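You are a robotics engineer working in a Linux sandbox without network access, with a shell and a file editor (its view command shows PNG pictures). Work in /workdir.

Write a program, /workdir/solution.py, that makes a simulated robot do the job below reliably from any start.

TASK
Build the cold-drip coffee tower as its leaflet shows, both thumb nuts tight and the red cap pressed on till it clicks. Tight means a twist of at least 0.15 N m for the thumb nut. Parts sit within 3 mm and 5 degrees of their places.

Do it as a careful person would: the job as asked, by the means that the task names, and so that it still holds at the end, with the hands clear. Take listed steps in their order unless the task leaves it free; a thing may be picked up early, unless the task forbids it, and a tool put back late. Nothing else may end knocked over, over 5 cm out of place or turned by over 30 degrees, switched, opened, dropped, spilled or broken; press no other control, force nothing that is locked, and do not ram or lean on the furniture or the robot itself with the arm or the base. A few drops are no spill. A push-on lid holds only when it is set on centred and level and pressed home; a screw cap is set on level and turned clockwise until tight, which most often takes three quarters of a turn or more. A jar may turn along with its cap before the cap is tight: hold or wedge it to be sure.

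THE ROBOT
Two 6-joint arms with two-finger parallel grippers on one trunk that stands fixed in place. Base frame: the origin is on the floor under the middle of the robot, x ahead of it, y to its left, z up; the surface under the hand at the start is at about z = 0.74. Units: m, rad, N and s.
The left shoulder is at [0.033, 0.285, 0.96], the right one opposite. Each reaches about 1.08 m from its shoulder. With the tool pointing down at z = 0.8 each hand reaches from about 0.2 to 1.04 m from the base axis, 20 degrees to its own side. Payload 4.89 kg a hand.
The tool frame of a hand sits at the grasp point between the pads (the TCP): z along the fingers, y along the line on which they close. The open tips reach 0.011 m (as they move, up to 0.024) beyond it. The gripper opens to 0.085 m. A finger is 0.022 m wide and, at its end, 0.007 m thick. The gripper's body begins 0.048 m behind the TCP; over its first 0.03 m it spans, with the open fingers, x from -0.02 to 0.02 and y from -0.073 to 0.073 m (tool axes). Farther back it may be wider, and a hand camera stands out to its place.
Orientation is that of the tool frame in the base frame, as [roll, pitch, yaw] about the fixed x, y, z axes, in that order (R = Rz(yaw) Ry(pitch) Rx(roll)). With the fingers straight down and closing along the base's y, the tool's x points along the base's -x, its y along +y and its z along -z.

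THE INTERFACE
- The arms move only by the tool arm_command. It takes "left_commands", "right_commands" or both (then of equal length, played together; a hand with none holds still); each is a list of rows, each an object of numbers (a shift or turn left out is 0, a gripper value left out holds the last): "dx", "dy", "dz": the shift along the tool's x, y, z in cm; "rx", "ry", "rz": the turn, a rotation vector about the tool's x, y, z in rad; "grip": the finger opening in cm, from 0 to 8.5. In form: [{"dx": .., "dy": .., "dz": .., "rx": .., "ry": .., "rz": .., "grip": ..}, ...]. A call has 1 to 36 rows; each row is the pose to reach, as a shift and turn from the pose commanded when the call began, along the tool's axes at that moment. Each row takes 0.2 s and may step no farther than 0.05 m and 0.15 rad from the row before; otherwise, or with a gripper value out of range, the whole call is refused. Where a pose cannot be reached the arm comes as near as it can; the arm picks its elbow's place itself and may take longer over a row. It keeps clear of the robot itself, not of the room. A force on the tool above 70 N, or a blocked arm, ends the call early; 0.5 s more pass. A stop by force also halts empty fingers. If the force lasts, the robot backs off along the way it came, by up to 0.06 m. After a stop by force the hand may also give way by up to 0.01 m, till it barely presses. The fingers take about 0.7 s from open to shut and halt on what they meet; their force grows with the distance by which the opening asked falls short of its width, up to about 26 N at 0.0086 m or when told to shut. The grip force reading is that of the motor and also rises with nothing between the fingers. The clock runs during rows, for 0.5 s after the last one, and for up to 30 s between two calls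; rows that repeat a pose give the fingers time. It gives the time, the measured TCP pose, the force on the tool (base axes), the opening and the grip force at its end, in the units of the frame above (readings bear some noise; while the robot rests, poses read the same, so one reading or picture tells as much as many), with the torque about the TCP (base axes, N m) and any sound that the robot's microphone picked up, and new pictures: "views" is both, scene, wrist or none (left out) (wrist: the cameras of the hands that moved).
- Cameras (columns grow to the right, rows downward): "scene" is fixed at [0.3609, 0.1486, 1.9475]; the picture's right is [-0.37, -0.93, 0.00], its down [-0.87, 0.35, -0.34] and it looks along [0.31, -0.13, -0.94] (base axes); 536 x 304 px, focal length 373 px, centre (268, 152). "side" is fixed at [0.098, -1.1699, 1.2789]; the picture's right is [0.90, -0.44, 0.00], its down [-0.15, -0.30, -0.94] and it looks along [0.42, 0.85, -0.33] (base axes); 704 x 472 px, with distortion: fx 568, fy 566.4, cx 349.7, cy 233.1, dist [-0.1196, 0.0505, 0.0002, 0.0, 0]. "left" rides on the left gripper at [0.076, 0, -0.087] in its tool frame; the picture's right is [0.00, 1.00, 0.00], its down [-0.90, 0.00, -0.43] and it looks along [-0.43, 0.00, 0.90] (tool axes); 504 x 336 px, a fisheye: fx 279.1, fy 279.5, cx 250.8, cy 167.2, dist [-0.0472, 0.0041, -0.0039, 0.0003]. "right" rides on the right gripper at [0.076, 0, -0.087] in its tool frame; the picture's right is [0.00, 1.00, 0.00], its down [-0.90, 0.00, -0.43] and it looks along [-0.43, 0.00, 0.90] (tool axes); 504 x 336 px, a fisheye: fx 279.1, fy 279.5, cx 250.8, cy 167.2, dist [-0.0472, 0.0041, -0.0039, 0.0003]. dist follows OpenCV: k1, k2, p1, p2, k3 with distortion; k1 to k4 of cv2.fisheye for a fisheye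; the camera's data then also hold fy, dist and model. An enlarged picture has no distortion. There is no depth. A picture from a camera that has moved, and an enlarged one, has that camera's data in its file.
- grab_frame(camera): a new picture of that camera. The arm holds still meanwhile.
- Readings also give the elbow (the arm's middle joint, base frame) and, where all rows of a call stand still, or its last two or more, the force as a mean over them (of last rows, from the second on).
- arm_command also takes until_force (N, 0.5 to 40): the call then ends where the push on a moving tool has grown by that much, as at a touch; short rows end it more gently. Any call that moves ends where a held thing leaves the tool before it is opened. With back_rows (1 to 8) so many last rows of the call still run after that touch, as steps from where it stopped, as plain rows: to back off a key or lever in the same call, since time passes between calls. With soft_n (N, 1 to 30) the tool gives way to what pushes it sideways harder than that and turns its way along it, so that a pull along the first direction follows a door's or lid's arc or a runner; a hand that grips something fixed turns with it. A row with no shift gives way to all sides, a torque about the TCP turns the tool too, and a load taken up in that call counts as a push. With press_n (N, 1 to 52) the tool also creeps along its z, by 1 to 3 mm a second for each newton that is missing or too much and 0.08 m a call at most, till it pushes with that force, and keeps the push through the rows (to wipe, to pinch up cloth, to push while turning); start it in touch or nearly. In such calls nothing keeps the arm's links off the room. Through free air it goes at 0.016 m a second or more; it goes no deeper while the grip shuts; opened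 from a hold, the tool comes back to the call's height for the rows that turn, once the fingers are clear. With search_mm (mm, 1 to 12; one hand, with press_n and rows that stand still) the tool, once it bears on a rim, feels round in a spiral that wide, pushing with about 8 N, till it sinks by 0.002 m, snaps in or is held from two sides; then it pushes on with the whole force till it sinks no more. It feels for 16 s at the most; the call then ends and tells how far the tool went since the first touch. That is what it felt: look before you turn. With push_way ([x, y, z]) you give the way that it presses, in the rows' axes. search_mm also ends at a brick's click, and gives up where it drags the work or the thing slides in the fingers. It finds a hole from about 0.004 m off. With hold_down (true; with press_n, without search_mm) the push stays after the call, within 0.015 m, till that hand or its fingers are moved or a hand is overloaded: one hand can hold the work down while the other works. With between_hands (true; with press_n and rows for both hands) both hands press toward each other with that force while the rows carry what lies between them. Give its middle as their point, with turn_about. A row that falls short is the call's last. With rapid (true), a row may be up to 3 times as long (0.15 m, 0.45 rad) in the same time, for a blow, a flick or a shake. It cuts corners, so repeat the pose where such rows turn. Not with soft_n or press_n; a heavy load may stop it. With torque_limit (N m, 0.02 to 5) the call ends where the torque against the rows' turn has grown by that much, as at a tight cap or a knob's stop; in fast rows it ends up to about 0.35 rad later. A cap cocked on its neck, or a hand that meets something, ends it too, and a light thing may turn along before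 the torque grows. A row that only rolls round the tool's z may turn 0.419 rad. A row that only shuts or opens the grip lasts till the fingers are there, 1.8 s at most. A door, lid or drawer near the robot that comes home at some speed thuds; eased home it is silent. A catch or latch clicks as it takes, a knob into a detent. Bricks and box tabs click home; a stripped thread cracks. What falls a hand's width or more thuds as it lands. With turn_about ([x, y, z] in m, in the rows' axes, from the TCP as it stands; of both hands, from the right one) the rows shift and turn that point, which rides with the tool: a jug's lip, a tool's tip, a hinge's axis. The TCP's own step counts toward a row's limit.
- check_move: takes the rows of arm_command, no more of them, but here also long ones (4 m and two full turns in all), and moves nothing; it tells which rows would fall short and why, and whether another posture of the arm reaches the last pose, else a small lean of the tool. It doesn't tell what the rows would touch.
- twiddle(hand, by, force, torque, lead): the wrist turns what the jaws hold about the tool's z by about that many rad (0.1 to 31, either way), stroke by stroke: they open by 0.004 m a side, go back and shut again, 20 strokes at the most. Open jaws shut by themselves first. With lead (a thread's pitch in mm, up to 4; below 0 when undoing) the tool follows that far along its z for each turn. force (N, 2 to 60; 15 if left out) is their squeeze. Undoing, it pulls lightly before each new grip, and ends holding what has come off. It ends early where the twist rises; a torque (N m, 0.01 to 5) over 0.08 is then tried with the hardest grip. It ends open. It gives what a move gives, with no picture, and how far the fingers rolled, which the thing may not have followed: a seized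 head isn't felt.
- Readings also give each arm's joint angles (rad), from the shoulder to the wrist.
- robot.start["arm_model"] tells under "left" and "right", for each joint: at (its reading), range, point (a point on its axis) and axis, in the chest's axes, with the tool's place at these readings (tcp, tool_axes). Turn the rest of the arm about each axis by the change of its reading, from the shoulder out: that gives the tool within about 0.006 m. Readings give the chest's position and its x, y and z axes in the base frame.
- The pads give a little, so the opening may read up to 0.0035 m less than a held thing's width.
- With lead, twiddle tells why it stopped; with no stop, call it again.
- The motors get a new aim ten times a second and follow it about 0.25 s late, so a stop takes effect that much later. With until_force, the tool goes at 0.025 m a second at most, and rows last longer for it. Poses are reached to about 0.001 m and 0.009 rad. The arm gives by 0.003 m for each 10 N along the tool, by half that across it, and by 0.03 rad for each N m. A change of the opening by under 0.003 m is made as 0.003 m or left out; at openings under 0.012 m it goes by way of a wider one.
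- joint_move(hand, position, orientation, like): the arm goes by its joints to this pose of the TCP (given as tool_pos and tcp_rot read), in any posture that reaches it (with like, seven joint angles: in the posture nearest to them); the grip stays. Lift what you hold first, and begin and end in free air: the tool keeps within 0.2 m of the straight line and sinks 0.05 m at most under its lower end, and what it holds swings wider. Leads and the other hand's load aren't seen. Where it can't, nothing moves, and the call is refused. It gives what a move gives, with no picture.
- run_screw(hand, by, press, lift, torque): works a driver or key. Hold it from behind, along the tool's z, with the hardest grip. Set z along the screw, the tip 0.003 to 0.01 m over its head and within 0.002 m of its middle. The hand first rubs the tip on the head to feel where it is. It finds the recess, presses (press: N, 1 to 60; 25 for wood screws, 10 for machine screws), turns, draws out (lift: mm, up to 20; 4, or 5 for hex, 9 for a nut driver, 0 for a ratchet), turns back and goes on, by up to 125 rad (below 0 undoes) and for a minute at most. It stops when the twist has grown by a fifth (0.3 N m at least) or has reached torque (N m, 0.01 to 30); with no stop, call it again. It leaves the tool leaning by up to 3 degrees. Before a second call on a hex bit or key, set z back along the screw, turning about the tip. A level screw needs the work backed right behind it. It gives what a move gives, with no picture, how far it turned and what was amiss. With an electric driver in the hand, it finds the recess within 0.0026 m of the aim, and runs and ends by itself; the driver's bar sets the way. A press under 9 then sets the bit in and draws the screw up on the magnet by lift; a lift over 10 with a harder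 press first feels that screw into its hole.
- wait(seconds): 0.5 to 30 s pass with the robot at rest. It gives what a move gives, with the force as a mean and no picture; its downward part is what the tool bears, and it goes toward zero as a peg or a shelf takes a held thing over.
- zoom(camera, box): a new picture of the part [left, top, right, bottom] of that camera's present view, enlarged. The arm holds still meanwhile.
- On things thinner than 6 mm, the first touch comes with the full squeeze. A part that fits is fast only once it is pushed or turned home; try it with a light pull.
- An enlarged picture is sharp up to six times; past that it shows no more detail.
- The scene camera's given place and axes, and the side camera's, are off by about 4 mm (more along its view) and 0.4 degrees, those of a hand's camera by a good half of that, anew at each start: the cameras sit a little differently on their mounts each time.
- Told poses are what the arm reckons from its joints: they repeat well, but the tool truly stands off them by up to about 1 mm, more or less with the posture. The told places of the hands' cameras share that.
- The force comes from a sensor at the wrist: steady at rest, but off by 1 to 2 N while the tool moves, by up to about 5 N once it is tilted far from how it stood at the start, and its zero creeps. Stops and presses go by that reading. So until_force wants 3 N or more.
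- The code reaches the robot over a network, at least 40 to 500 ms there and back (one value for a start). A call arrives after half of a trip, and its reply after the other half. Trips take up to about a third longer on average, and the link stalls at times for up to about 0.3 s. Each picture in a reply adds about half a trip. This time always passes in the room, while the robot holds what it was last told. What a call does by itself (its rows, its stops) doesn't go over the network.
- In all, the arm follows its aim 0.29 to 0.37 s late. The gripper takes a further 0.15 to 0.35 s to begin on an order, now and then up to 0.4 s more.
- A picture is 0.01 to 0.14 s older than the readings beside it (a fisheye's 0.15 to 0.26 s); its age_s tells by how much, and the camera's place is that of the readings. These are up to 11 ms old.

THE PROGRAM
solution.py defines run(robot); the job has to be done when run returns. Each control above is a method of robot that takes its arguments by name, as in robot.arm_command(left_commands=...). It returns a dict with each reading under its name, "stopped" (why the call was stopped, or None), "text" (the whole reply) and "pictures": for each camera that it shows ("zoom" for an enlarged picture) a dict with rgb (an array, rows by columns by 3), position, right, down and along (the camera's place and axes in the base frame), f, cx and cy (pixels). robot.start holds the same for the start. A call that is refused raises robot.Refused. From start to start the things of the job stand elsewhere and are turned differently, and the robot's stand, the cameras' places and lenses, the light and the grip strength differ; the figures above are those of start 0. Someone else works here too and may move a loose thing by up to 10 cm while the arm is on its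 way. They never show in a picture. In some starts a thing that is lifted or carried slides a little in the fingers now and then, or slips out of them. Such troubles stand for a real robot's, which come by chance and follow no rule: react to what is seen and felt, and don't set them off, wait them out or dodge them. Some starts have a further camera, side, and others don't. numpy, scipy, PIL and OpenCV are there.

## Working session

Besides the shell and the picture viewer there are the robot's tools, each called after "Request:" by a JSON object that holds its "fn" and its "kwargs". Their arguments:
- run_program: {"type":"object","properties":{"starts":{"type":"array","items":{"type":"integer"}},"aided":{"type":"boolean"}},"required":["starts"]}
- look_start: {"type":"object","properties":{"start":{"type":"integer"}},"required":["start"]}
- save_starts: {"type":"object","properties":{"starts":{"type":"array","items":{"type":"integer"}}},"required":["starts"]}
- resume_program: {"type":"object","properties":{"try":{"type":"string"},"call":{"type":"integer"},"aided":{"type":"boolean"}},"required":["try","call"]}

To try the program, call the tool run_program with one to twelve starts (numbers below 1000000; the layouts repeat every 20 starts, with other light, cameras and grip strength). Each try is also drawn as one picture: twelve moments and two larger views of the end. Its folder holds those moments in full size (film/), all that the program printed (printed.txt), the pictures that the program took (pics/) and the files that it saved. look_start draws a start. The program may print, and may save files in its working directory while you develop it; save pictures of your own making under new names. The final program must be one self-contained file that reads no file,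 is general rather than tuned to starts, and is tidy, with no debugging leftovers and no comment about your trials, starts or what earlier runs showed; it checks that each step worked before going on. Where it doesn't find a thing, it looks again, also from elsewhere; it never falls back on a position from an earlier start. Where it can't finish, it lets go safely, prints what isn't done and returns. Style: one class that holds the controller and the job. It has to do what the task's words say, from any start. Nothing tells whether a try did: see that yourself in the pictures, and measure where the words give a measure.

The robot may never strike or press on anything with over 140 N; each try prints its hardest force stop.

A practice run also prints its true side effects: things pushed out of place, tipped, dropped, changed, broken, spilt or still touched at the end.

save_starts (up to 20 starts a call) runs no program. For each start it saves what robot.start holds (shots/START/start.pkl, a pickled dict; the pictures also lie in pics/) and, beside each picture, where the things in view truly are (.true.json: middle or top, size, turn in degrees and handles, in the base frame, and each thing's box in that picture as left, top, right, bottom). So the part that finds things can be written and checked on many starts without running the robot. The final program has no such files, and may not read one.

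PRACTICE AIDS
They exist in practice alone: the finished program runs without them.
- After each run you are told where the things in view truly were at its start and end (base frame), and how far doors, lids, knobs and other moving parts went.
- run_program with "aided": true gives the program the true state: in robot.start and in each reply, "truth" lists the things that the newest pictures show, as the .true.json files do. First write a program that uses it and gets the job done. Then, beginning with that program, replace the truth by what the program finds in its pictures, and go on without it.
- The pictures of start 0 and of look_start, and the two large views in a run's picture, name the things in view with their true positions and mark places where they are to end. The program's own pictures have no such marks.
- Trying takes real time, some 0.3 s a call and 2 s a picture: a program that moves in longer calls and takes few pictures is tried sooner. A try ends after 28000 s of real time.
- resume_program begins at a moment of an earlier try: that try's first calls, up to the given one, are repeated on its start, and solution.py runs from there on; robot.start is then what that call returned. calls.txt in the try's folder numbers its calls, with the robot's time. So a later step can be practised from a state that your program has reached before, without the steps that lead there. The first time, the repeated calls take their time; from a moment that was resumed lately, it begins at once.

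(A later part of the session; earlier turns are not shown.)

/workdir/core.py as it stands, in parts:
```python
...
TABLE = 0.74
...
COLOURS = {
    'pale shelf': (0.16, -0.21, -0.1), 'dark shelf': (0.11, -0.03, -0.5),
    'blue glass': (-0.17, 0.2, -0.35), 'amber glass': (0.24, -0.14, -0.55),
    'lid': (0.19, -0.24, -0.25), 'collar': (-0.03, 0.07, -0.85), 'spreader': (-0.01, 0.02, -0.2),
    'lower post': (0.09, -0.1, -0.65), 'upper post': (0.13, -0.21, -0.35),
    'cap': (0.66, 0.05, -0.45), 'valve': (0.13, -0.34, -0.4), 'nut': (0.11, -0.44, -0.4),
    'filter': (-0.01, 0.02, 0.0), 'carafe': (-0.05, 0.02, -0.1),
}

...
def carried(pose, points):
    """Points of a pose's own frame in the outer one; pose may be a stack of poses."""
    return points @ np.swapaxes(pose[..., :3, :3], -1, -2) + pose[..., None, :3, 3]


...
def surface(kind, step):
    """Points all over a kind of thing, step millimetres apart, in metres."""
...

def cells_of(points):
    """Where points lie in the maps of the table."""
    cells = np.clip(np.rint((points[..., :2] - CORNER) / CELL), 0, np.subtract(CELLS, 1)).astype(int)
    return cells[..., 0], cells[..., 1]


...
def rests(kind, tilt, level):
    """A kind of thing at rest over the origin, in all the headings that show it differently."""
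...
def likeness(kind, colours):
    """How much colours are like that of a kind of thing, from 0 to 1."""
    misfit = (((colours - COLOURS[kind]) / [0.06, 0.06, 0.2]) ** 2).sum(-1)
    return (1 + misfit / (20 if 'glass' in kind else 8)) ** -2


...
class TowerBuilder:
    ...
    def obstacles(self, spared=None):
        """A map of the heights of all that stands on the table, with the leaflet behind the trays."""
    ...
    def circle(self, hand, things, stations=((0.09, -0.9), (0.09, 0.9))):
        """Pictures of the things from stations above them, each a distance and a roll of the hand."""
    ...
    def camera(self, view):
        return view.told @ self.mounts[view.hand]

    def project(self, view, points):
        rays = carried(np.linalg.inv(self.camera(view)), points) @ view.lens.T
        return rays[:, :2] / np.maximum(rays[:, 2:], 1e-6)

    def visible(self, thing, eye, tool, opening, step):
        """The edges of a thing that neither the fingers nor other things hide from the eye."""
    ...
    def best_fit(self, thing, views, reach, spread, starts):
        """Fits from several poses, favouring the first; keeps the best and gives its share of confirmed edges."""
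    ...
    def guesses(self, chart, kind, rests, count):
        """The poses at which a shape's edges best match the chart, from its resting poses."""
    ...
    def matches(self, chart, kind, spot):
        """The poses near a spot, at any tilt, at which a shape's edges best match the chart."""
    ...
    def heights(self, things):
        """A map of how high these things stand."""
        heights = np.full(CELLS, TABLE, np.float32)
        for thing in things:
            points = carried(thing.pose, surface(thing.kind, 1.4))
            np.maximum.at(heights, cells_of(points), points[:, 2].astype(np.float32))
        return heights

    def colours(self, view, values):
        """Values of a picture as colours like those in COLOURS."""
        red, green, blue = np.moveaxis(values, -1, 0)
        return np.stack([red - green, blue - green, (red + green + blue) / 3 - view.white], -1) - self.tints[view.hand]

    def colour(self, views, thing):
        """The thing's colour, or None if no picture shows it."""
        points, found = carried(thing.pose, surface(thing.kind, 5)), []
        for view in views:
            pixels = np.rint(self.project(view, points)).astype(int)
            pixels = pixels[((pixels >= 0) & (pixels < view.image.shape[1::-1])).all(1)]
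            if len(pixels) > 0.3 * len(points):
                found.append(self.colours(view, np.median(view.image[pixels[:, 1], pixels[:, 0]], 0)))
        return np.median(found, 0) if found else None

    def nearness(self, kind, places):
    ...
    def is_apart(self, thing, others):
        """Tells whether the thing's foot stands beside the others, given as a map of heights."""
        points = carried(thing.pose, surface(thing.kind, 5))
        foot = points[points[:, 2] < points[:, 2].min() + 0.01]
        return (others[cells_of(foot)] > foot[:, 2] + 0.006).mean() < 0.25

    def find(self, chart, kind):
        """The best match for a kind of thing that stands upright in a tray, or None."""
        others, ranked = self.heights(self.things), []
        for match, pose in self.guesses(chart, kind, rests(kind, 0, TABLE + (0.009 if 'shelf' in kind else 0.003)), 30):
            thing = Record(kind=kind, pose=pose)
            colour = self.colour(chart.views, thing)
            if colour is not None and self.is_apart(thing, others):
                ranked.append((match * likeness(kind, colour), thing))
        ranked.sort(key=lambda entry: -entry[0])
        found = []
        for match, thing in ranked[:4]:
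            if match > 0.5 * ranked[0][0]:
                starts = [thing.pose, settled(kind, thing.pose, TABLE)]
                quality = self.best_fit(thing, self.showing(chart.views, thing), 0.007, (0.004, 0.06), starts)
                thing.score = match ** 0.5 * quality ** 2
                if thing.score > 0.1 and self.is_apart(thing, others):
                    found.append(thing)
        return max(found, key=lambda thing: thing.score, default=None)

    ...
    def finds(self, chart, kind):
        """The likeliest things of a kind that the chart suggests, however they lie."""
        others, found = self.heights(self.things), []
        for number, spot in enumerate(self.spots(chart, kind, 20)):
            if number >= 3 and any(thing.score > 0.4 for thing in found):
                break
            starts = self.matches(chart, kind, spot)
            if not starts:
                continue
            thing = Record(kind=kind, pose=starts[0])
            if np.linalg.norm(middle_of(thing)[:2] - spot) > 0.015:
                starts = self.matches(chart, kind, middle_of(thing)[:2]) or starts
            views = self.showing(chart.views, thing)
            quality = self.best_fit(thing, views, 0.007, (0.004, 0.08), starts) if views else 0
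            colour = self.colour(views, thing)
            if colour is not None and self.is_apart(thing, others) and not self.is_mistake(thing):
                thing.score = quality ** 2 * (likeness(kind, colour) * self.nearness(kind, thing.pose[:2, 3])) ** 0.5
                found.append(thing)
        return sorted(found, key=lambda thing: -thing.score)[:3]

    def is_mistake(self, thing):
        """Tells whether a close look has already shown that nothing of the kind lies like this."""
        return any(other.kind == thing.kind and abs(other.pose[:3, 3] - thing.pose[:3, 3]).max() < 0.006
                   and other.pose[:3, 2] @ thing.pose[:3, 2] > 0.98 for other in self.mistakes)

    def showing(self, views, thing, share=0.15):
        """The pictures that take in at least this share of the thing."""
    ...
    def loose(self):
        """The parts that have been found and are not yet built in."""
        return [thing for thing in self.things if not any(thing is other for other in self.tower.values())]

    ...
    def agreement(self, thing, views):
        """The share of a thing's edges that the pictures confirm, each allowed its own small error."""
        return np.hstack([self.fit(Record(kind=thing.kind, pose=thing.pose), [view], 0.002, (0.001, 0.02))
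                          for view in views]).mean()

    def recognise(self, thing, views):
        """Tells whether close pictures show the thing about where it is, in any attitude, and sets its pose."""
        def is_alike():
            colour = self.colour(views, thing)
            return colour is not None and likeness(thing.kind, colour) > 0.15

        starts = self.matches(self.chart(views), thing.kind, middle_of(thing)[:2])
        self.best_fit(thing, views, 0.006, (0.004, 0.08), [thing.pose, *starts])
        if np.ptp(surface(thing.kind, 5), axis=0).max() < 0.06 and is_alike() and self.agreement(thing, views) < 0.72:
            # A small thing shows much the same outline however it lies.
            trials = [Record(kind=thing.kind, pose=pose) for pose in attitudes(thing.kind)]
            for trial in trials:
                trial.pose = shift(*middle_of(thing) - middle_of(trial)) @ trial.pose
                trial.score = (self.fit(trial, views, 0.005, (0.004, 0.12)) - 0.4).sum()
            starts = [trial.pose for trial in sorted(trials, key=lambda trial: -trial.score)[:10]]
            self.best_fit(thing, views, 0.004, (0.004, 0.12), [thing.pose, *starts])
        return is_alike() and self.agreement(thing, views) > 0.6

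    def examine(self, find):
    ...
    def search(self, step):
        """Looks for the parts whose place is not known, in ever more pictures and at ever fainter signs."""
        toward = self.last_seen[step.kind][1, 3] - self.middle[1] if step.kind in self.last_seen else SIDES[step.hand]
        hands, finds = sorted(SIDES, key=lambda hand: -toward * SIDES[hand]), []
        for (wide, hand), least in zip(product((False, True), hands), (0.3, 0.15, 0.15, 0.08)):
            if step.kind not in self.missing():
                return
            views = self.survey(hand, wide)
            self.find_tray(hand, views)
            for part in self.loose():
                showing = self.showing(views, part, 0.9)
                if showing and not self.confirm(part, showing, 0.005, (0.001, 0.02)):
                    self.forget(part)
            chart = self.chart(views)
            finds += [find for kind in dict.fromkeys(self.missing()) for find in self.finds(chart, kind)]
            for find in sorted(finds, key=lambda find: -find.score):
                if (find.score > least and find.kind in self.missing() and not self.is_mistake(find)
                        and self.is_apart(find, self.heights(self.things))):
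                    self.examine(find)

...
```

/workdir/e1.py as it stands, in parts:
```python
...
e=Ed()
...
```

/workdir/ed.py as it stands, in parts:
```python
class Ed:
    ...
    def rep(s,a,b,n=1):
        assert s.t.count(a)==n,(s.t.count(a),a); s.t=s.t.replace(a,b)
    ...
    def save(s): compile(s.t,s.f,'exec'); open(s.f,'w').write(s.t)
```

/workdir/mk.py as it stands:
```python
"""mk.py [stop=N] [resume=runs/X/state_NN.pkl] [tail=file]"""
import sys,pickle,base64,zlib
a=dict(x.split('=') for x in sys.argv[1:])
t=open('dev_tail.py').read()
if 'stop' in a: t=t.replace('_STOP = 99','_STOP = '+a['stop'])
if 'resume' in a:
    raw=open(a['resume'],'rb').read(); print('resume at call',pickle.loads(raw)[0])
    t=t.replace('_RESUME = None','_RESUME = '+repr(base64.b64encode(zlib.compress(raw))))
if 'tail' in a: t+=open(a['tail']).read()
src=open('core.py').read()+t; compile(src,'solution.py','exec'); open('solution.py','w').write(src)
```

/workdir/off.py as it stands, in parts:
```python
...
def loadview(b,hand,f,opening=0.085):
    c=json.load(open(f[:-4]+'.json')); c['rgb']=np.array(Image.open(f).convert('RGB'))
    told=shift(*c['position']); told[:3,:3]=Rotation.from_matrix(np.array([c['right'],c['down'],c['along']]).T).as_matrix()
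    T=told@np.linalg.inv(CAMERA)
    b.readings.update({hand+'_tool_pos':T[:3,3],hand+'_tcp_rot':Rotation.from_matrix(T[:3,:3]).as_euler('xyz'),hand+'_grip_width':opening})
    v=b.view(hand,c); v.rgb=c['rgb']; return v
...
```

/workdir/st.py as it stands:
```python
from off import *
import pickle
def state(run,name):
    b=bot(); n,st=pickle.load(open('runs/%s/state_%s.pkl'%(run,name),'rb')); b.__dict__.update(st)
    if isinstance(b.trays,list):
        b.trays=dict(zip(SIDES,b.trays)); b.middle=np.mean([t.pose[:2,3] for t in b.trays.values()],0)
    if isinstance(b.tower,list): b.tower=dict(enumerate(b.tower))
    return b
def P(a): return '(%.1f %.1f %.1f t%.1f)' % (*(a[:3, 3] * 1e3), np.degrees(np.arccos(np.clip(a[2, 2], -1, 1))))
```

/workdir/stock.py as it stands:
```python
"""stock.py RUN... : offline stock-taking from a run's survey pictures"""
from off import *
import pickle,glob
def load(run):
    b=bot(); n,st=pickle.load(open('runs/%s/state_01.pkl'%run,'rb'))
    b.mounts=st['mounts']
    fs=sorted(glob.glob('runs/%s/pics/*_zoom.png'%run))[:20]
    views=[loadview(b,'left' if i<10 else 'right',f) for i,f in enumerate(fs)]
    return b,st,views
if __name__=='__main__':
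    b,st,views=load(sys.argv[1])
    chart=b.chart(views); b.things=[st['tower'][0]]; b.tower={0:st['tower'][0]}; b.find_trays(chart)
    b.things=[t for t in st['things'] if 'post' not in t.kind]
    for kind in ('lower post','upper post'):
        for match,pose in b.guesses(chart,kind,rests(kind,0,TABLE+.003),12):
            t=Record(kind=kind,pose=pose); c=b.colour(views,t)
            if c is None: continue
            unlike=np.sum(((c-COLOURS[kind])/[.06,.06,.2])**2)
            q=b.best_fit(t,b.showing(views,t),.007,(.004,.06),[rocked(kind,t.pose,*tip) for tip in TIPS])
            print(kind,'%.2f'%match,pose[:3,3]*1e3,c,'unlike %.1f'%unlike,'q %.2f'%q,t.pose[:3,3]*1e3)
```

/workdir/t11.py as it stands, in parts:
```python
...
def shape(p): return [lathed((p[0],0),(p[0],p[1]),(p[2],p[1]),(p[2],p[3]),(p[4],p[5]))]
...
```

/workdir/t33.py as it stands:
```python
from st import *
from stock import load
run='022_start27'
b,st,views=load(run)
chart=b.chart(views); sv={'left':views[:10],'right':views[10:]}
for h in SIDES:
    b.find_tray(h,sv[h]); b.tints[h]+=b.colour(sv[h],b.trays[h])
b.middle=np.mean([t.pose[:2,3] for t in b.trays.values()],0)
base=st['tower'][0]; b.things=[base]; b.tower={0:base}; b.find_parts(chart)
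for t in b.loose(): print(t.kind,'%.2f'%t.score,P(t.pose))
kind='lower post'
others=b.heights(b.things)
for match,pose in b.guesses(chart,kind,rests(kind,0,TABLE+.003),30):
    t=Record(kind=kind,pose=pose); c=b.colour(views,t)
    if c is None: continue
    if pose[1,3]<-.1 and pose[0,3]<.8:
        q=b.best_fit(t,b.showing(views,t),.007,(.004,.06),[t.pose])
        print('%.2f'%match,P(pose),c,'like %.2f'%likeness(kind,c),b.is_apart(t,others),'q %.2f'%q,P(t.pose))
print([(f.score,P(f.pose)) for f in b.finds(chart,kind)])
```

View /workdir/pics/a.png

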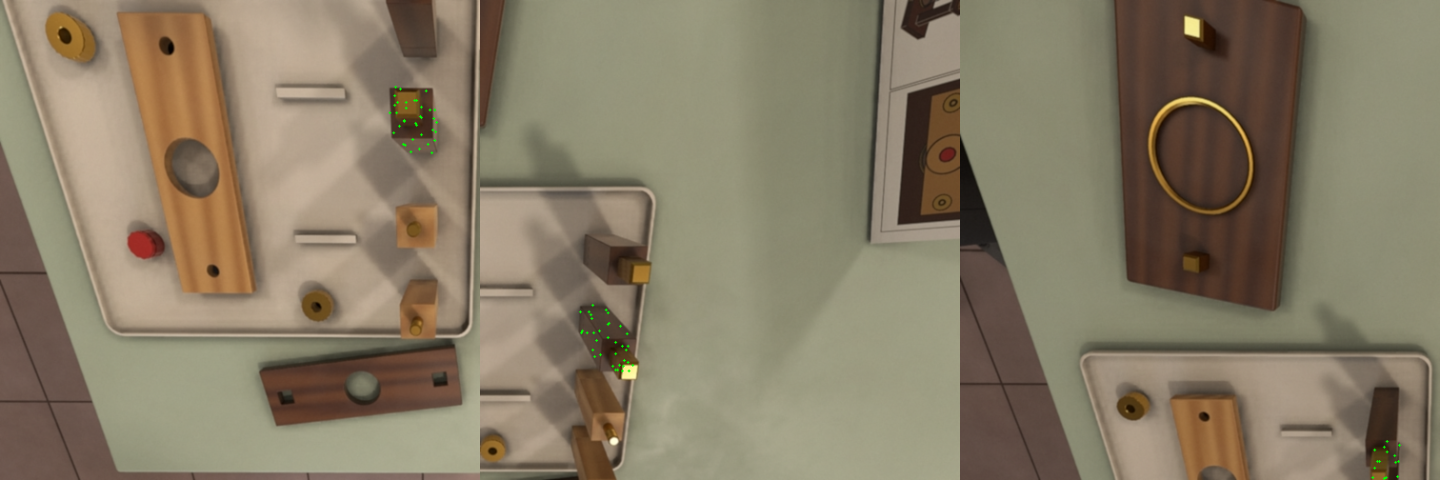

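```bash
cd /workdir && cat >> t33.py <<'E'
ranked=[]
for match, pose in b.guesses(chart, kind, rests(kind, 0, TABLE + 0.003), 30):
    thing = Record(kind=kind, pose=pose)
    colour = b.colour(chart.views, thing)
    if colour is not None and b.is_apart(thing, others): ranked.append((match * likeness(kind, colour), match, thing))
ranked.sort(key=lambda e:-e[0])
for m,mm,t in ranked[:6]: print('%.3f %.2f'%(m,mm),P(t.pose))
E
OMP_NUM_THREADS=1 python t33.py | tail -6
```

```text
0.147 0.26 (946.0 -116.0 743.0 t0.0)
0.082 0.23 (1010.0 -116.0 743.0 t0.0)
0.058 0.39 (740.0 -240.0 743.0 t0.0)
0.051 0.21 (964.0 -122.0 743.0 t0.0)
0.049 0.21 (590.0 722.0 743.0 t0.0)
0.046 0.22 (840.0 722.0 743.0 t0.0)
```

```bash
cd /workdir && cat > t35.py <<'E'
from st import *
from stock import load
import os,collections
def area(b,views,thing):
    points, found, w = carried(thing.pose, surface(thing.kind, 3)), [], []
    for view in views:
        pixels = np.rint(b.project(view, points)).astype(int)
        pixels = pixels[((pixels >= 0) & (pixels < view.image.shape[1::-1])).all(1)]
        if len(pixels) > 0.3 * len(points):
            pixels=pixels[np.unique(pixels//6,axis=0,return_index=True)[1]]
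            found.append(b.colours(view, view.image[pixels[:, 1], pixels[:, 0]]))
    return np.median(np.vstack(found), 0) if found else None
res=collections.defaultdict(list)
for run in [r for r in sorted(os.listdir('runs')) if r[:3] in ('024','025')]:
    if not os.path.exists('runs/%s/state_01.pkl'%run): continue
    try: b,st,views=load(run)
    except Exception as e: print(run,e); continue
    b.tints=st['tints']
    for t in st['things']:
        if t.kind=='base': continue
        res[t.kind].append((b.colour(views,t),area(b,views,t)))
np.set_printoptions(precision=2)
for k,v in res.items():
    v=np.array(v)
    print('%-12s'%k,len(v),'old',np.median(v[:,0],0),np.std(v[:,0],0),np.sort(likeness(k,v[:,0]))[:3],'new',np.median(v[:,1],0),np.std(v[:,1],0),np.sort(likeness(k,v[:,1]))[:3])
E
OMP_NUM_THREADS=1 python t35.py
```

```text
valve        18 old [ 0.13 -0.36 -0.42] [0.01 0.02 0.03] [0.82 0.85 0.9 ] new [ 0.12 -0.33 -0.4 ] [0.01 0.04 0.05] [0.51 0.71 0.75]
spreader     18 old [-0.02  0.03 -0.08] [0.01 0.01 0.14] [0.5  0.65 0.75] new [-0.02  0.03 -0.06] [0.01 0.01 0.12] [0.55 0.67 0.8 ]
collar       18 old [-0.03  0.07 -0.86] [0.01 0.01 0.05] [0.93 0.95 0.96] new [-0.03  0.07 -0.85] [0.01 0.01 0.05] [0.92 0.94 0.95]
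amber glass  18 old [ 0.22 -0.14 -0.55] [0.03 0.04 0.05] [0.68 0.83 0.87] new [ 0.22 -0.14 -0.58] [0.03 0.04 0.04] [0.74 0.8  0.86]
pale shelf   18 old [ 0.14 -0.18 -0.06] [0.02 0.03 0.07] [0.6  0.64 0.65] new [ 0.14 -0.22 -0.03] [0.02 0.03 0.07] [0.78 0.8  0.81]
lid          18 old [ 0.19 -0.24 -0.21] [0.01 0.01 0.04] [0.94 0.94 0.94] new [ 0.19 -0.26 -0.17] [0.   0.01 0.03] [0.83 0.85 0.85]
blue glass   18 old [-0.15  0.21 -0.3 ] [0.06 0.03 0.08] [0.62 0.66 0.79] new [-0.17  0.2  -0.33] [0.05 0.02 0.06] [0.72 0.73 0.73]
upper post   36 old [ 0.12 -0.17 -0.35] [0.02 0.03 0.07] [0.49 0.52 0.52] new [ 0.13 -0.18 -0.33] [0.02 0.02 0.07] [0.62 0.65 0.65]
dark shelf   18 old [ 0.1  -0.   -0.46] [0.02 0.03 0.07] [0.71 0.73 0.73] new [ 0.12 -0.   -0.45] [0.02 0.03 0.07] [0.67 0.72 0.73]
filter       18 old [-0.01  0.02  0.01] [0.01 0.01 0.06] [0.88 0.94 0.94] new [-0.01  0.02  0.15] [0.   0.01 0.05] [0.74 0.74 0.79]
cap          18 old [ 0.68  0.07 -0.34] [0.09 0.02 0.12] [0.08 0.09 0.59] new [ 0.6   0.06 -0.35] [0.07 0.02 0.11] [0.09 0.11 0.28]
lower post   36 old [ 0.07 -0.05 -0.61] [0.03 0.06 0.07] [0.13 0.37 0.38] new [ 0.08 -0.02 -0.62] [0.02 0.02 0.07] [0.37 0.37 0.39]
nut          36 old [ 0.1  -0.43 -0.31] [0.03 0.03 0.14] [0.32 0.46 0.48] new [ 0.11 -0.42 -0.27] [0.02 0.03 0.13] [0.39 0.4  0.48]
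carafe       18 old [-0.06  0.02 -0.09] [0.01 0.01 0.05] [0.92 0.92 0.93] new [-0.05  0.02 -0.09] [0.01 0.   0.04] [0.91 0.95 0.95]
```

```bash
cd /workdir && cat >> t35.py <<'E'
for k in ('cap','lower post','nut'): print(k); print(np.array(res[k]).reshape(-1,6))
E
OMP_NUM_THREADS=1 python t35.py | tail -95 | head -60
```

```text
nut          36 old [ 0.1  -0.43 -0.31] [0.03 0.03 0.14] [0.32 0.46 0.48] new [ 0.11 -0.42 -0.27] [0.02 0.03 0.13] [0.39 0.4  0.48]
carafe       18 old [-0.06  0.02 -0.09] [0.01 0.01 0.05] [0.92 0.92 0.93] new [-0.05  0.02 -0.09] [0.01 0.   0.04] [0.91 0.95 0.95]
cap
[[ 0.66  0.04 -0.42  0.58  0.03 -0.45]
 [ 0.71  0.08 -0.4   0.53  0.08 -0.39]
 [ 0.62  0.1  -0.22  0.56  0.07 -0.23]
 [ 0.68  0.09 -0.31  0.62  0.08 -0.31]
 [ 0.72  0.03 -0.6   0.5   0.02 -0.56]
 [ 0.7   0.1  -0.38  0.63  0.08 -0.38]
 [ 0.61  0.06 -0.29  0.59  0.06 -0.29]
 [ 0.72  0.09 -0.29  0.62  0.08 -0.29]
 [ 0.72  0.07 -0.3   0.69  0.06 -0.27]
 [ 0.69  0.06 -0.24  0.64  0.05 -0.12]
 [ 0.68  0.08 -0.42  0.56  0.07 -0.41]
 [ 0.43  0.1  -0.06  0.43  0.08 -0.1 ]
 [ 0.7   0.05 -0.31  0.67  0.04 -0.31]
 [ 0.67  0.05 -0.4   0.63  0.03 -0.39]
 [ 0.42  0.04 -0.13  0.43  0.01 -0.24]
 [ 0.67  0.07 -0.36  0.63  0.06 -0.38]
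 [ 0.71  0.05 -0.45  0.65  0.03 -0.44]
 [ 0.65  0.03 -0.4   0.55  0.02 -0.44]]
lower post
[[ 0.1  -0.07 -0.7   0.1  -0.04 -0.72]
 [ 0.15 -0.05 -0.77  0.12 -0.04 -0.71]
 [ 0.05  0.   -0.57  0.05  0.02 -0.58]
 [ 0.03 -0.02 -0.52  0.04  0.02 -0.59]
 [ 0.1  -0.05 -0.63  0.1  -0.   -0.64]
 [ 0.08 -0.02 -0.64  0.08  0.   -0.59]
 [ 0.06 -0.06 -0.66  0.1  -0.   -0.67]
 [ 0.09 -0.01 -0.69  0.09 -0.02 -0.71]
 [ 0.06 -0.07 -0.63  0.07 -0.03 -0.65]
 [ 0.06 -0.32 -0.55  0.07 -0.04 -0.58]
 [ 0.04 -0.01 -0.57  0.04  0.03 -0.6 ]
 [ 0.04  0.03 -0.58  0.06  0.03 -0.62]
 [ 0.08 -0.04 -0.55  0.08 -0.01 -0.58]
 [ 0.07 -0.03 -0.6   0.08 -0.03 -0.6 ]
 [ 0.09  0.01 -0.63  0.09  0.01 -0.65]
 [ 0.07 -0.02 -0.61  0.07  0.01 -0.59]
 [ 0.07 -0.06 -0.53  0.08 -0.01 -0.54]
 [ 0.08 -0.06 -0.52  0.09 -0.01 -0.46]
 [ 0.06 -0.08 -0.65  0.09 -0.05 -0.7 ]
 [ 0.07 -0.06 -0.6   0.08 -0.03 -0.61]
 [ 0.03 -0.01 -0.48  0.04  0.02 -0.5 ]
 [ 0.03  0.01 -0.46  0.06  0.01 -0.48]
 [ 0.09 -0.04 -0.57  0.1   0.01 -0.58]
 [ 0.1  -0.02 -0.61  0.09  0.01 -0.54]
 [ 0.11 -0.06 -0.73  0.14 -0.04 -0.77]
 [ 0.13 -0.07 -0.7   0.11 -0.03 -0.71]
 [ 0.08 -0.07 -0.73  0.07 -0.04 -0.7 ]
 [ 0.05 -0.06 -0.72  0.05 -0.03 -0.7 ]
 [ 0.08 -0.12 -0.58  0.1  -0.04 -0.56]
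 [ 0.14 -0.09 -0.65  0.11 -0.05 -0.51]
 [ 0.04 -0.   -0.6   0.07  0.   -0.66]
 [ 0.06 -0.04 -0.59  0.07 -0.02 -0.64]
 [ 0.05 -0.13 -0.62  0.05 -0.01 -0.67]
 [ 0.04 -0.07 -0.65  0.06 -0.03 -0.63]
 [ 0.11 -0.03 -0.67  0.11 -0.03 -0.7 ]
 [ 0.09 -0.07 -0.69  0.1  -0.03 -0.7 ]]
nut
[[ 0.15 -0.48 -0.58  0.15 -0.43 -0.56]
```

```bash
cd /workdir && cat ed.py && python - <<'E'
from ed import Ed
e=Ed('core.py')
e.rep('''    'pale shelf': (0.16, -0.21, -0.1), 'dark shelf': (0.11, -0.03, -0.5),
    'blue glass': (-0.17, 0.2, -0.35), 'amber glass': (0.24, -0.14, -0.55),
    'lid': (0.19, -0.24, -0.25), 'collar': (-0.03, 0.07, -0.85), 'spreader': (-0.01, 0.02, -0.2),
    'lower post': (0.09, -0.1, -0.65), 'upper post': (0.13, -0.21, -0.35),
    'cap': (0.66, 0.05, -0.45), 'valve': (0.13, -0.34, -0.4), 'nut': (0.11, -0.44, -0.4),
    'filter': (-0.01, 0.02, 0.0), 'carafe': (-0.05, 0.02, -0.1),
''','''    'pale shelf': (0.15, -0.22, -0.07), 'dark shelf': (0.12, -0.02, -0.48),
    'blue glass': (-0.17, 0.2, -0.35), 'amber glass': (0.23, -0.14, -0.56),
    'lid': (0.19, -0.25, -0.22), 'collar': (-0.03, 0.07, -0.85), 'spreader': (-0.01, 0.02, -0.15),
    'lower post': (0.09, -0.04, -0.64), 'upper post': (0.13, -0.2, -0.35),
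    'cap': (0.62, 0.05, -0.4), 'valve': (0.13, -0.34, -0.4), 'nut': (0.11, -0.43, -0.36),
    'filter': (-0.01, 0.02, 0.06), 'carafe': (-0.05, 0.02, -0.1),
''')
e.rep('''    misfit = (((colours - COLOURS[kind]) / [0.06, 0.06, 0.2]) ** 2).sum(-1)
''','''    spread = np.maximum([0.06, 0.06, 0.2], np.abs(COLOURS[kind]) / 5)
    misfit = (((colours - COLOURS[kind]) / spread) ** 2).sum(-1)
''')
e.rep('''        """The thing's colour, or None if no picture shows it."""
        points, found = carried(thing.pose, surface(thing.kind, 5)), []
''','''        """The thing's colour over the area that it covers in the pictures, or None if none shows it."""
        points, found = carried(thing.pose, surface(thing.kind, 3)), []
''')
e.rep('''                found.append(self.colours(view, np.median(view.image[pixels[:, 1], pixels[:, 0]], 0)))
        return np.median(found, 0) if found else None
''','''                columns, rows = pixels[np.unique(pixels // 6 @ [1, 1000], return_index=True)[1]].T
                found.append(self.colours(view, view.image[rows, columns]))
        return np.median(np.vstack(found), 0) if found else None
''')
e.rep('''        others, ranked = self.heights(self.things), []
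''','''        others, ranked = self.obstacles(), []
''')
e.rep('''            starts = self.matches(chart, kind, spot)
            if not starts:
                continue
            thing = Record(kind=kind, pose=starts[0])
''','''            starts = self.matches(chart, kind, spot)
            if not starts:
                continue
            thing = Record(kind=kind, pose=starts[0])
''')
e.rep('''            if colour is not None and self.is_apart(thing, others) and not self.is_mistake(thing):
''','''            if colour is not None and self.is_apart(thing, others) and not is_among(thing, self.mistakes + found):
''')
e.rep('''    def is_mistake(self, thing):
        """Tells whether a close look has already shown that nothing of the kind lies like this."""
        return any(other.kind == thing.kind and abs(other.pose[:3, 3] - thing.pose[:3, 3]).max() < 0.006
                   and other.pose[:3, 2] @ thing.pose[:3, 2] > 0.98 for other in self.mistakes)

''','')
e.rep('''not self.is_mistake(find)''','''not is_among(find, self.mistakes)''')
e.rep('''def cells_of(points):''','''def is_among(thing, others):
    """Tells whether one of the others is of the thing's kind and lies as it does."""
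    return any(other.kind == thing.kind and abs(other.pose[:3, 3] - thing.pose[:3, 3]).max() < 0.006
               and other.pose[:3, 2] @ thing.pose[:3, 2] > 0.98 for other in others)


def cells_of(points):''')
e.save()
E
cat t27.py; cat t32.py; cat cases.py | head -40
```

```text
class Ed:
    def __init__(s,f='core.py'): s.f=f; s.t=open(f).read()
    def rep(s,a,b,n=1):
        assert s.t.count(a)==n,(s.t.count(a),a); s.t=s.t.replace(a,b)
    def cut(s,a,b,new):
        assert s.t.count(a)==1,(s.t.count(a),a); i=s.t.index(a); j=s.t.index(b,i+len(a)) if b else len(s.t); s.t=s.t[:i]+new+s.t[j:]
    def save(s): compile(s.t,s.f,'exec'); open(s.f,'w').write(s.t)
from cases import *
C=pickle.load(open('cases.pkl','rb'))
for i in map(int,sys.argv[1:]):
    c=C[i]; b,views=setup(c); k=c['kind']; b.mistakes=[]; chart=b.chart(views); t0=time.process_time()
    F=b.finds(chart,k); s='%2d %s t%d cpu %.0f |'%(i,k,c['tilt'],time.process_time()-t0); last=None; n=0
    for t in F:
        cc=carried(t.pose,np.array([[0,0,surface(k,5)[:,2].max()/2]]))[0]; e=np.linalg.norm(cc-c['centre'])*1e3
        if last is not None and np.linalg.norm(cc-last)<.003: continue
        last=cc; n+=1
        if n<=3 or e<10: s+=' %s%.2f(q%.2f l%.2f e%.0f %s'%('*' if e<10 else '',t.score,t.quality,t.like,e,P(t.pose).split()[-1])
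    print(s,flush=True)
from st import *
import glob
for f in sorted(glob.glob('exc/*.pkl'))[int(sys.argv[1])::2]:
    c=pickle.load(open(f,'rb')); b=state(c['run'],c['name']); b.things=c['things']; k=c['kind']; t=c['find']; views=[loadview(b,c['hand'],x) for x in c['files']]
    if c['off']>.01: continue
    t0=time.process_time(); r=b.recognise(t,views)
    cc=carried(t.pose,np.array([[0,0,surface(k,5)[:,2].max()/2]]))[0]; T=min(c['truth'] or [(np.zeros(3),0)],key=lambda T:np.linalg.norm(T[0]-cc))
    print(f[8:-4],k,r,'a%.2f e%.0f %s/%d'%(b.agreement(t,views),np.linalg.norm(T[0]-cc)*1e3,P(t.pose).split()[-1][:-3],T[1]),'%.0fs'%(time.process_time()-t0),flush=True)
"""drop cases: state before a search, its first survey, the truth"""
from st import *
from zm import zooms
import glob,re,os
def groups(run):
    fs=[f for n,f in sorted((int(f.split('/')[-1].split('_')[0]),f) for f in glob.glob('runs/%s/pics/*_zoom.png'%run))]
    cs=[json.load(open(f[:-4]+'.json')) for f in fs]; f0=(cs[0]['f'],cs[1]['f']); out=[]; i=0
    while i+10<=len(fs):
        if all(abs(cs[i+k]['f']-f0[k%2])<1.5 for k in range(10)): out.append((fs[i:i+10],'left' if cs[i]['position'][1]>0 else 'right',fs[i+10:i+13])); i+=10
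        else: i+=1
    return out
def collect(run,extra={}):
    lines=open('runs/%s/log.txt'%run).read().split('\n'); G=groups(run); g=-1; out=[]; seen=set(); Z=zooms(run) if os.path.exists('runs/%s/calls.txt'%run) else None
    for i,l in enumerate(lines):
        m=re.match(r'\s*(\d+)\s+\d+ === STEP (\d+) (.*) (\d+)$',l)
        if m: n,step,kind,tried=int(m[1]),int(m[2]),m[3],int(m[4]); fresh=True
        if 'find_tray ->' in l: g+=1
        if ' find -> ' in l and step and fresh:
            fresh=False
            if Z: first=next(f for c,f in Z.items() if c>n); gi=next((k for k,x in enumerate(G) if int(x[0][0].split('/')[-1][:-9])>=int(first.split('/')[-1][:-9])),None)
            else: gi=g
            tr=next((x for x in lines[i:] if 'TRUTH' in x),'')
            T=[(np.array(eval(a)),int(t)) for a,t in re.findall(r'\((\[[^\]]*\]), (\d+)\)',tr)]
            name='%02d'%step+('_%d'%tried if tried else ''); b=state(run,name)
            T=[t for t in T if not any(o.kind==kind and np.linalg.norm(middle_of(o)-t[0])<.02 for o in b.things)]
            if (run,n) in extra: T=[(np.array(extra[run,n][:3]),extra[run,n][3])]
            if T and gi is not None and gi<len(G) and kind in b.missing():
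                key=(kind,tuple(np.round(T[0][0],2)))
                if key not in seen: seen.add(key); out.append(dict(run=run,state=name,n=n,kind=kind,files=G[gi][0],hand=G[gi][1],close=G[gi][2],centre=T[0][0],tilt=T[0][1]))
    return out
EXTRA={('024_start40',697):(.762,-.414,.751,90),('024_start40',753):(.648,-.02,.751,90),('024_start43',888):(.7236,-.401,.753,0),('022_start25',444):(.625,-.275,.752,180)}
def setup(c):
    b=state(c['run'],c['state']); return b,[loadview(b,c['hand'],f) for f in c['files']]
if __name__=='__main__':
    old=pickle.load(open('cases.pkl','rb')) if os.path.exists('cases.pkl') else []
    old=[c for c in old if c['run'] not in sys.argv[1:]]
    C=old+[c for r in sys.argv[1:] for c in collect(r,EXTRA)]; pickle.dump(C,open('cases.pkl','wb'))
    for i,c in enumerate(C): print(i,c['run'],c['n'],c['kind'],c['hand'],c['centre'],c['tilt'])
```

```bash
cd /workdir && sed -i "s/(q%.2f l%.2f e%.0f %s'%('\*' if e<10 else '',t.score,t.quality,t.like,e,/(e%.0f %s'%('*' if e<10 else '',t.score,e,/" t27.py && python -c "
import pickle; print(len(pickle.load(open('cases.pkl','rb'))))" && export OMP_NUM_THREADS=1 && (python t32.py 0 > s2a.txt 2>&1 &) ; timeout 560 python t32.py 1 ; sleep 20; cat s2a.txt
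```

```text
34
53@576 pale shelf False a0.78 e804 t2/23 3s
54@183 lower post True a0.96 e3 t89/90 3s
55@405 amber glass True a0.75 e1 t89/90 3s
56@117 collar True a0.86 e1 t22/25 3s
56@708 nut True a0.77 e59 t0/0 2s
58@1039 nut True a0.64 e892 t90/180 20s
58@429 upper post True a0.96 e2 t0/0 4s
58@966 nut True a0.62 e1126 t58/180 10s
60@870 nut True a0.83 e1 t92/90 32s
60@936 nut False a0.48 e186 t89/90 2s
53@141 collar True a0.92 e1 t0/0 4s
54@110 collar True a0.91 e2 t0/0 3s
54@413 amber glass True a0.96 e1 t0/0 3s
55@756 nut True a0.79 e2 t0/0 3s
56@121 collar True a0.87 e1 t25/25 3s
57@310 spreader True a0.75 e2 t0/0 4s
58@1451 nut True a0.62 e903 t79/180 19s
58@613 nut False a0.58 e1128 t61/180 10s
59@112 carafe True a0.74 e1 t89/90 2s
60@423 carafe True a0.87 e1 t0/0 2s
60@874 nut True a0.63 e2 t90/90 32s
```

```bash
cd /workdir && cat > t36.py <<'E'
from st import *
import glob
ims=[]
for f in sorted(glob.glob('exc/*.pkl')):
    if not any(x in f for x in sys.argv[1:]): continue
    c=pickle.load(open(f,'rb')); b=state(c['run'],c['name']); b.things=c['things']; k=c['kind']; t=c['find']; views=[loadview(b,c['hand'],x) for x in c['files']]
    r=b.recognise(t,views); col=b.colour(views,t)
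    print(f,r,P(t.pose),col,likeness(k,col),b.agreement(t,views),b.is_apart(t,b.heights(b.loose())),b.is_apart(t,b.heights(b.things)))
    for v,x in zip(views[:2],c['files']):
        im=cv2.imread(x); eye=b.camera(v)[:3,3]; Pn,_=b.visible(t,eye,v.tool,v.opening,1.5)
        for u in b.project(v,Pn): cv2.circle(im,tuple(int(x) for x in u),1,(0,255,0),-1)
        ims.append(cv2.resize(im,(360,360)))
while len(ims)%4: ims.append(ims[0]*0)
cv2.imwrite('pics/a.png',np.vstack([np.hstack(ims[i:i+4]) for i in range(0,len(ims),4)]))
E
OMP_NUM_THREADS=1 python t36.py 58@1039 58@966 58@1451 60@874
```

```text
exc/025_58@1039.pkl True (689.5 73.1 756.2 t90.8) [ 0.18 -0.24 -0.37] 0.3003874706370782 0.6383643243994032 False False
exc/025_58@1451.pkl True (680.3 17.6 774.6 t79.9) [ 0.15 -0.21 -0.09] 0.23030728150691784 0.6170800403597649 True True
exc/025_58@966.pkl True (1021.3 -63.6 774.8 t58.9) [ 0.14 -0.18 -0.47] 0.2207084805365526 0.61833054 True True
exc/025_60@874.pkl True (741.0 129.1 752.3 t90.8) [ 0.14 -0.5  -0.52] 0.7164141738750998 0.63433206 True True
```

View /workdir/pics/a.png

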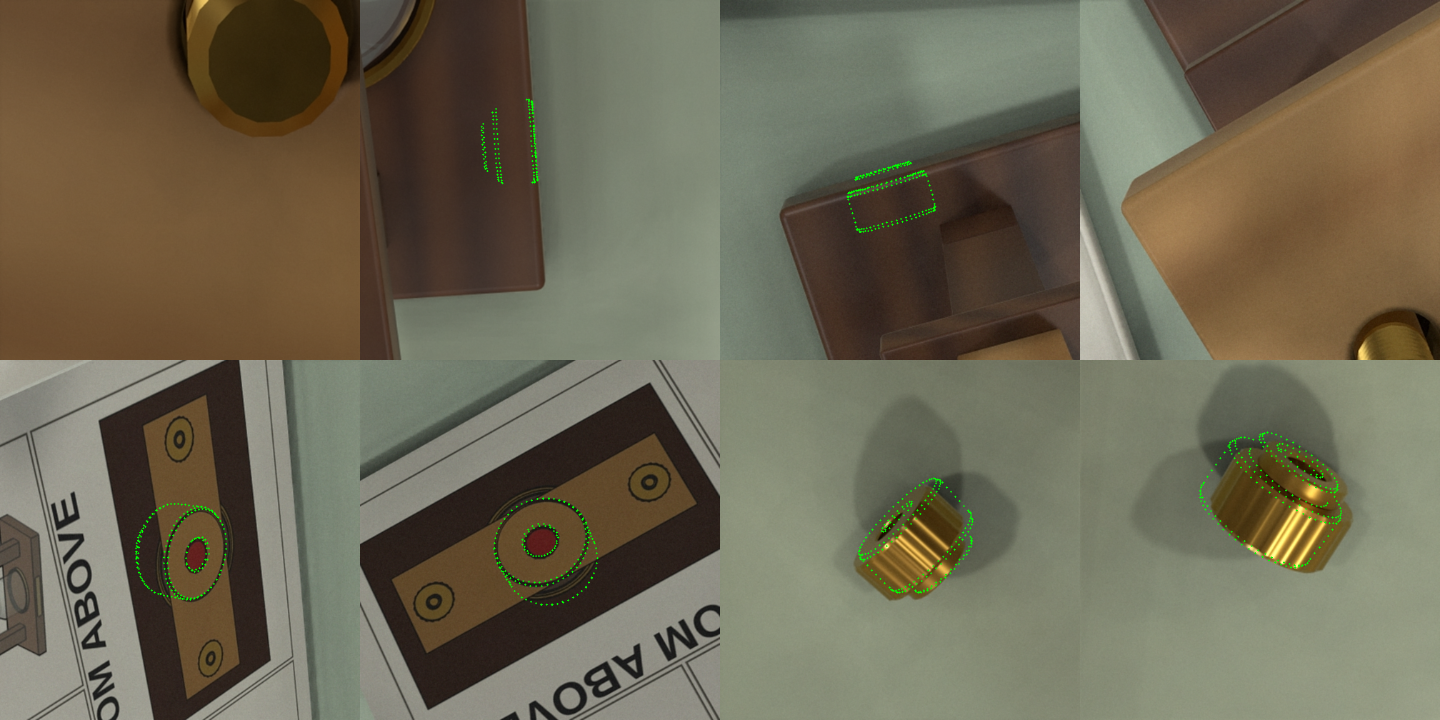

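```bash
cd /workdir && cat > t37.py <<'E'
from st import *
import glob
for f in sorted(glob.glob('exc/*.pkl')):
    c=pickle.load(open(f,'rb')); b=state(c['run'],c['name']); b.things=c['things']; k=c['kind']; t=c['find']; views=[loadview(b,c['hand'],x) for x in c['files']]
    if c['off']>.01: continue
    b.best_fit(t,views,.006,(.004,.08),[t.pose]); col=b.colour(views,t)
    print(f[8:-4],k,col,col is not None and '%.2f'%likeness(k,col))
E
OMP_NUM_THREADS=1 python t37.py
```

```text
53@141 collar [-0.03  0.07 -0.72] 0.91
53@576 pale shelf [ 0.09 -0.02 -0.5 ] 0.11
54@110 collar [-0.03  0.07 -0.77] 0.96
54@183 lower post [ 0.14  0.02 -0.34] 0.44
54@413 amber glass [ 0.23 -0.19 -0.7 ] 0.88
55@405 amber glass [ 0.34 -0.37 -0.56] 0.28
55@756 nut [ 0.15 -0.48 -0.18] 0.67
56@117 collar [-0.02  0.07 -0.82] 0.99
56@121 collar [-0.02  0.07 -0.8 ] 0.98
56@708 nut [ 0.11 -0.49 -0.45] 0.84
57@310 spreader [-0.02  0.03 -0.12] 0.98
58@1039 nut [ 0.17 -0.24  0.02] 0.20
58@1451 nut [ 0.15 -0.21 -0.09] 0.23
58@429 upper post [ 0.11 -0.18 -0.2 ] 0.84
58@613 nut [ 0.14 -0.17 -0.53] 0.20
58@966 nut [ 0.14 -0.18 -0.46] 0.23
59@112 carafe [-0.08  0.03 -0.04] 0.90
60@423 carafe [-0.05  0.02 -0.12] 1.00
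60@870 nut [ 0.13 -0.49 -0.46] 0.82
60@874 nut [ 0.08 -0.46 -0.32] 0.93
60@936 nut [-0.1  -0.02 -0.22] 0.03
```

```bash
cd /workdir && python - <<'E'
from ed import Ed
e=Ed('core.py')
e.rep('''        def is_alike():
            colour = self.colour(views, thing)
            return colour is not None and likeness(thing.kind, colour) > 0.15

''','''        def alike():
            colour = self.colour(views, thing)
            return 0 if colour is None else likeness(thing.kind, colour)

''')
e.rep('''< 0.06 and is_alike() and self.agreement''','''< 0.06 and alike() > 0.15 and self.agreement''')
e.rep('''        return is_alike() and self.agreement(thing, views) > 0.6
''','''        return alike() > 0.15 and self.agreement(thing, views) + 0.2 * alike() > 0.74
''')
e.save()
E
export OMP_NUM_THREADS=1; (python t27.py $(seq 0 2 33) > s2a.txt 2>&1 &) ; timeout 570 python t27.py $(seq 1 2 33) ; cat s2a.txt
```

```text
 1 nut t180 cpu 2 | *0.73(e1 t180.0) 0.05(e185 t66.7) 0.03(e101 t88.9)
 3 valve t94 cpu 85 | *0.37(e1 t94.8) 0.08(e167 t87.6) 0.08(e29 t105.0)
 5 amber glass t90 cpu 43 | *0.28(e1 t90.0) 0.07(e120 t172.1) 0.07(e191 t67.6)
 7 upper post t90 cpu 11 | *0.53(e1 t89.1)
 9 lid t0 cpu 4 | *0.63(e2 t6.9) 0.09(e217 t66.0)
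11 cap t90 cpu 14 | *0.23(e8 t96.1) *0.16(e4 t125.5) 0.10(e279 t67.7)
13 lower post t90 cpu 11 | *0.60(e1 t90.0)
15 filter t109 cpu 22 | *0.28(e1 t108.8) 0.18(e162 t125.6) 0.18(e95 t102.8)
17 upper post t98 cpu 9 | *0.57(e1 t98.1)
19 cap t0 cpu 1 | *0.49(e1 t7.9) 0.05(e140 t91.5) 0.04(e78 t88.7)
21 carafe t78 cpu 5 | *0.45(e1 t77.6) 0.17(e153 t105.2)
23 lower post t90 cpu 10 | *0.59(e1 t90.0)
25 amber glass t60 cpu 37 | *0.23(e0 t59.9) 0.21(e381 t70.6) 0.09(e93 t62.2)
27 carafe t90 cpu 30 | *0.31(e2 t90.0) 0.13(e220 t67.4) 0.10(e78 t89.9)
29 collar t60 cpu 3 | *0.59(e2 t60.7) 0.24(e221 t109.1) 0.22(e187 t109.3)
31 carafe t0 cpu 5 | *0.54(e3 t0.1)
33 dark shelf t0 cpu 59 | 0.12(e789 t19.3) 0.10(e749 t8.5) 0.09(e753 t12.2)
 0 pale shelf t0 cpu 9 | *0.78(e1 t0.3)
 2 valve t94 cpu 14 | *0.46(e1 t95.3)
 4 lower post t97 cpu 15 | *0.76(e2 t97.3)
 6 filter t0 cpu 5 | *0.58(e1 t0.1) 0.19(e139 t31.9) 0.17(e165 t11.3)
 8 valve t0 cpu 12 | *0.75(e1 t0.1)
10 cap t90 cpu 12 | *0.39(e6 t84.7) 0.07(e151 t103.0) 0.07(e187 t103.0)
12 carafe t0 cpu 7 | *0.46(e2 t0.3) 0.08(e73 t87.6)
14 amber glass t90 cpu 38 | *0.22(e1 t90.0) 0.11(e14 t89.9) 0.06(e162 t98.9)
16 spreader t0 cpu 4 | *0.58(e2 t0.0) 0.15(e223 t176.7)
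18 pale shelf t1 cpu 9 | *0.79(e2 t3.3)
20 carafe t101 cpu 7 | *0.48(e1 t100.5) 0.13(e143 t122.1) 0.08(e148 t57.3)
22 carafe t87 cpu 11 | *0.58(e1 t86.1) 0.12(e154 t83.5) 0.11(e85 t104.5)
24 dark shelf t1 cpu 9 | *0.85(e2 t0.0)
26 carafe t90 cpu 34 | *0.26(e1 t89.3) 0.16(e160 t87.2) 0.14(e93 t89.9)
28 collar t61 cpu 18 | *0.29(e7 t47.1) *0.26(e2 t43.3) 0.23(e234 t62.4)
30 collar t55 cpu 2 | *0.77(e2 t55.3) 0.31(e225 t64.1) 0.16(e213 t120.5)
32 collar t26 cpu 2 | *0.44(e1 t25.9) 0.11(e325 t73.4) 0.08(e294 t114.4)
```

```bash
cd /workdir && cp core.py core_v8.py && python mk.py
```

```text
(no output)
```

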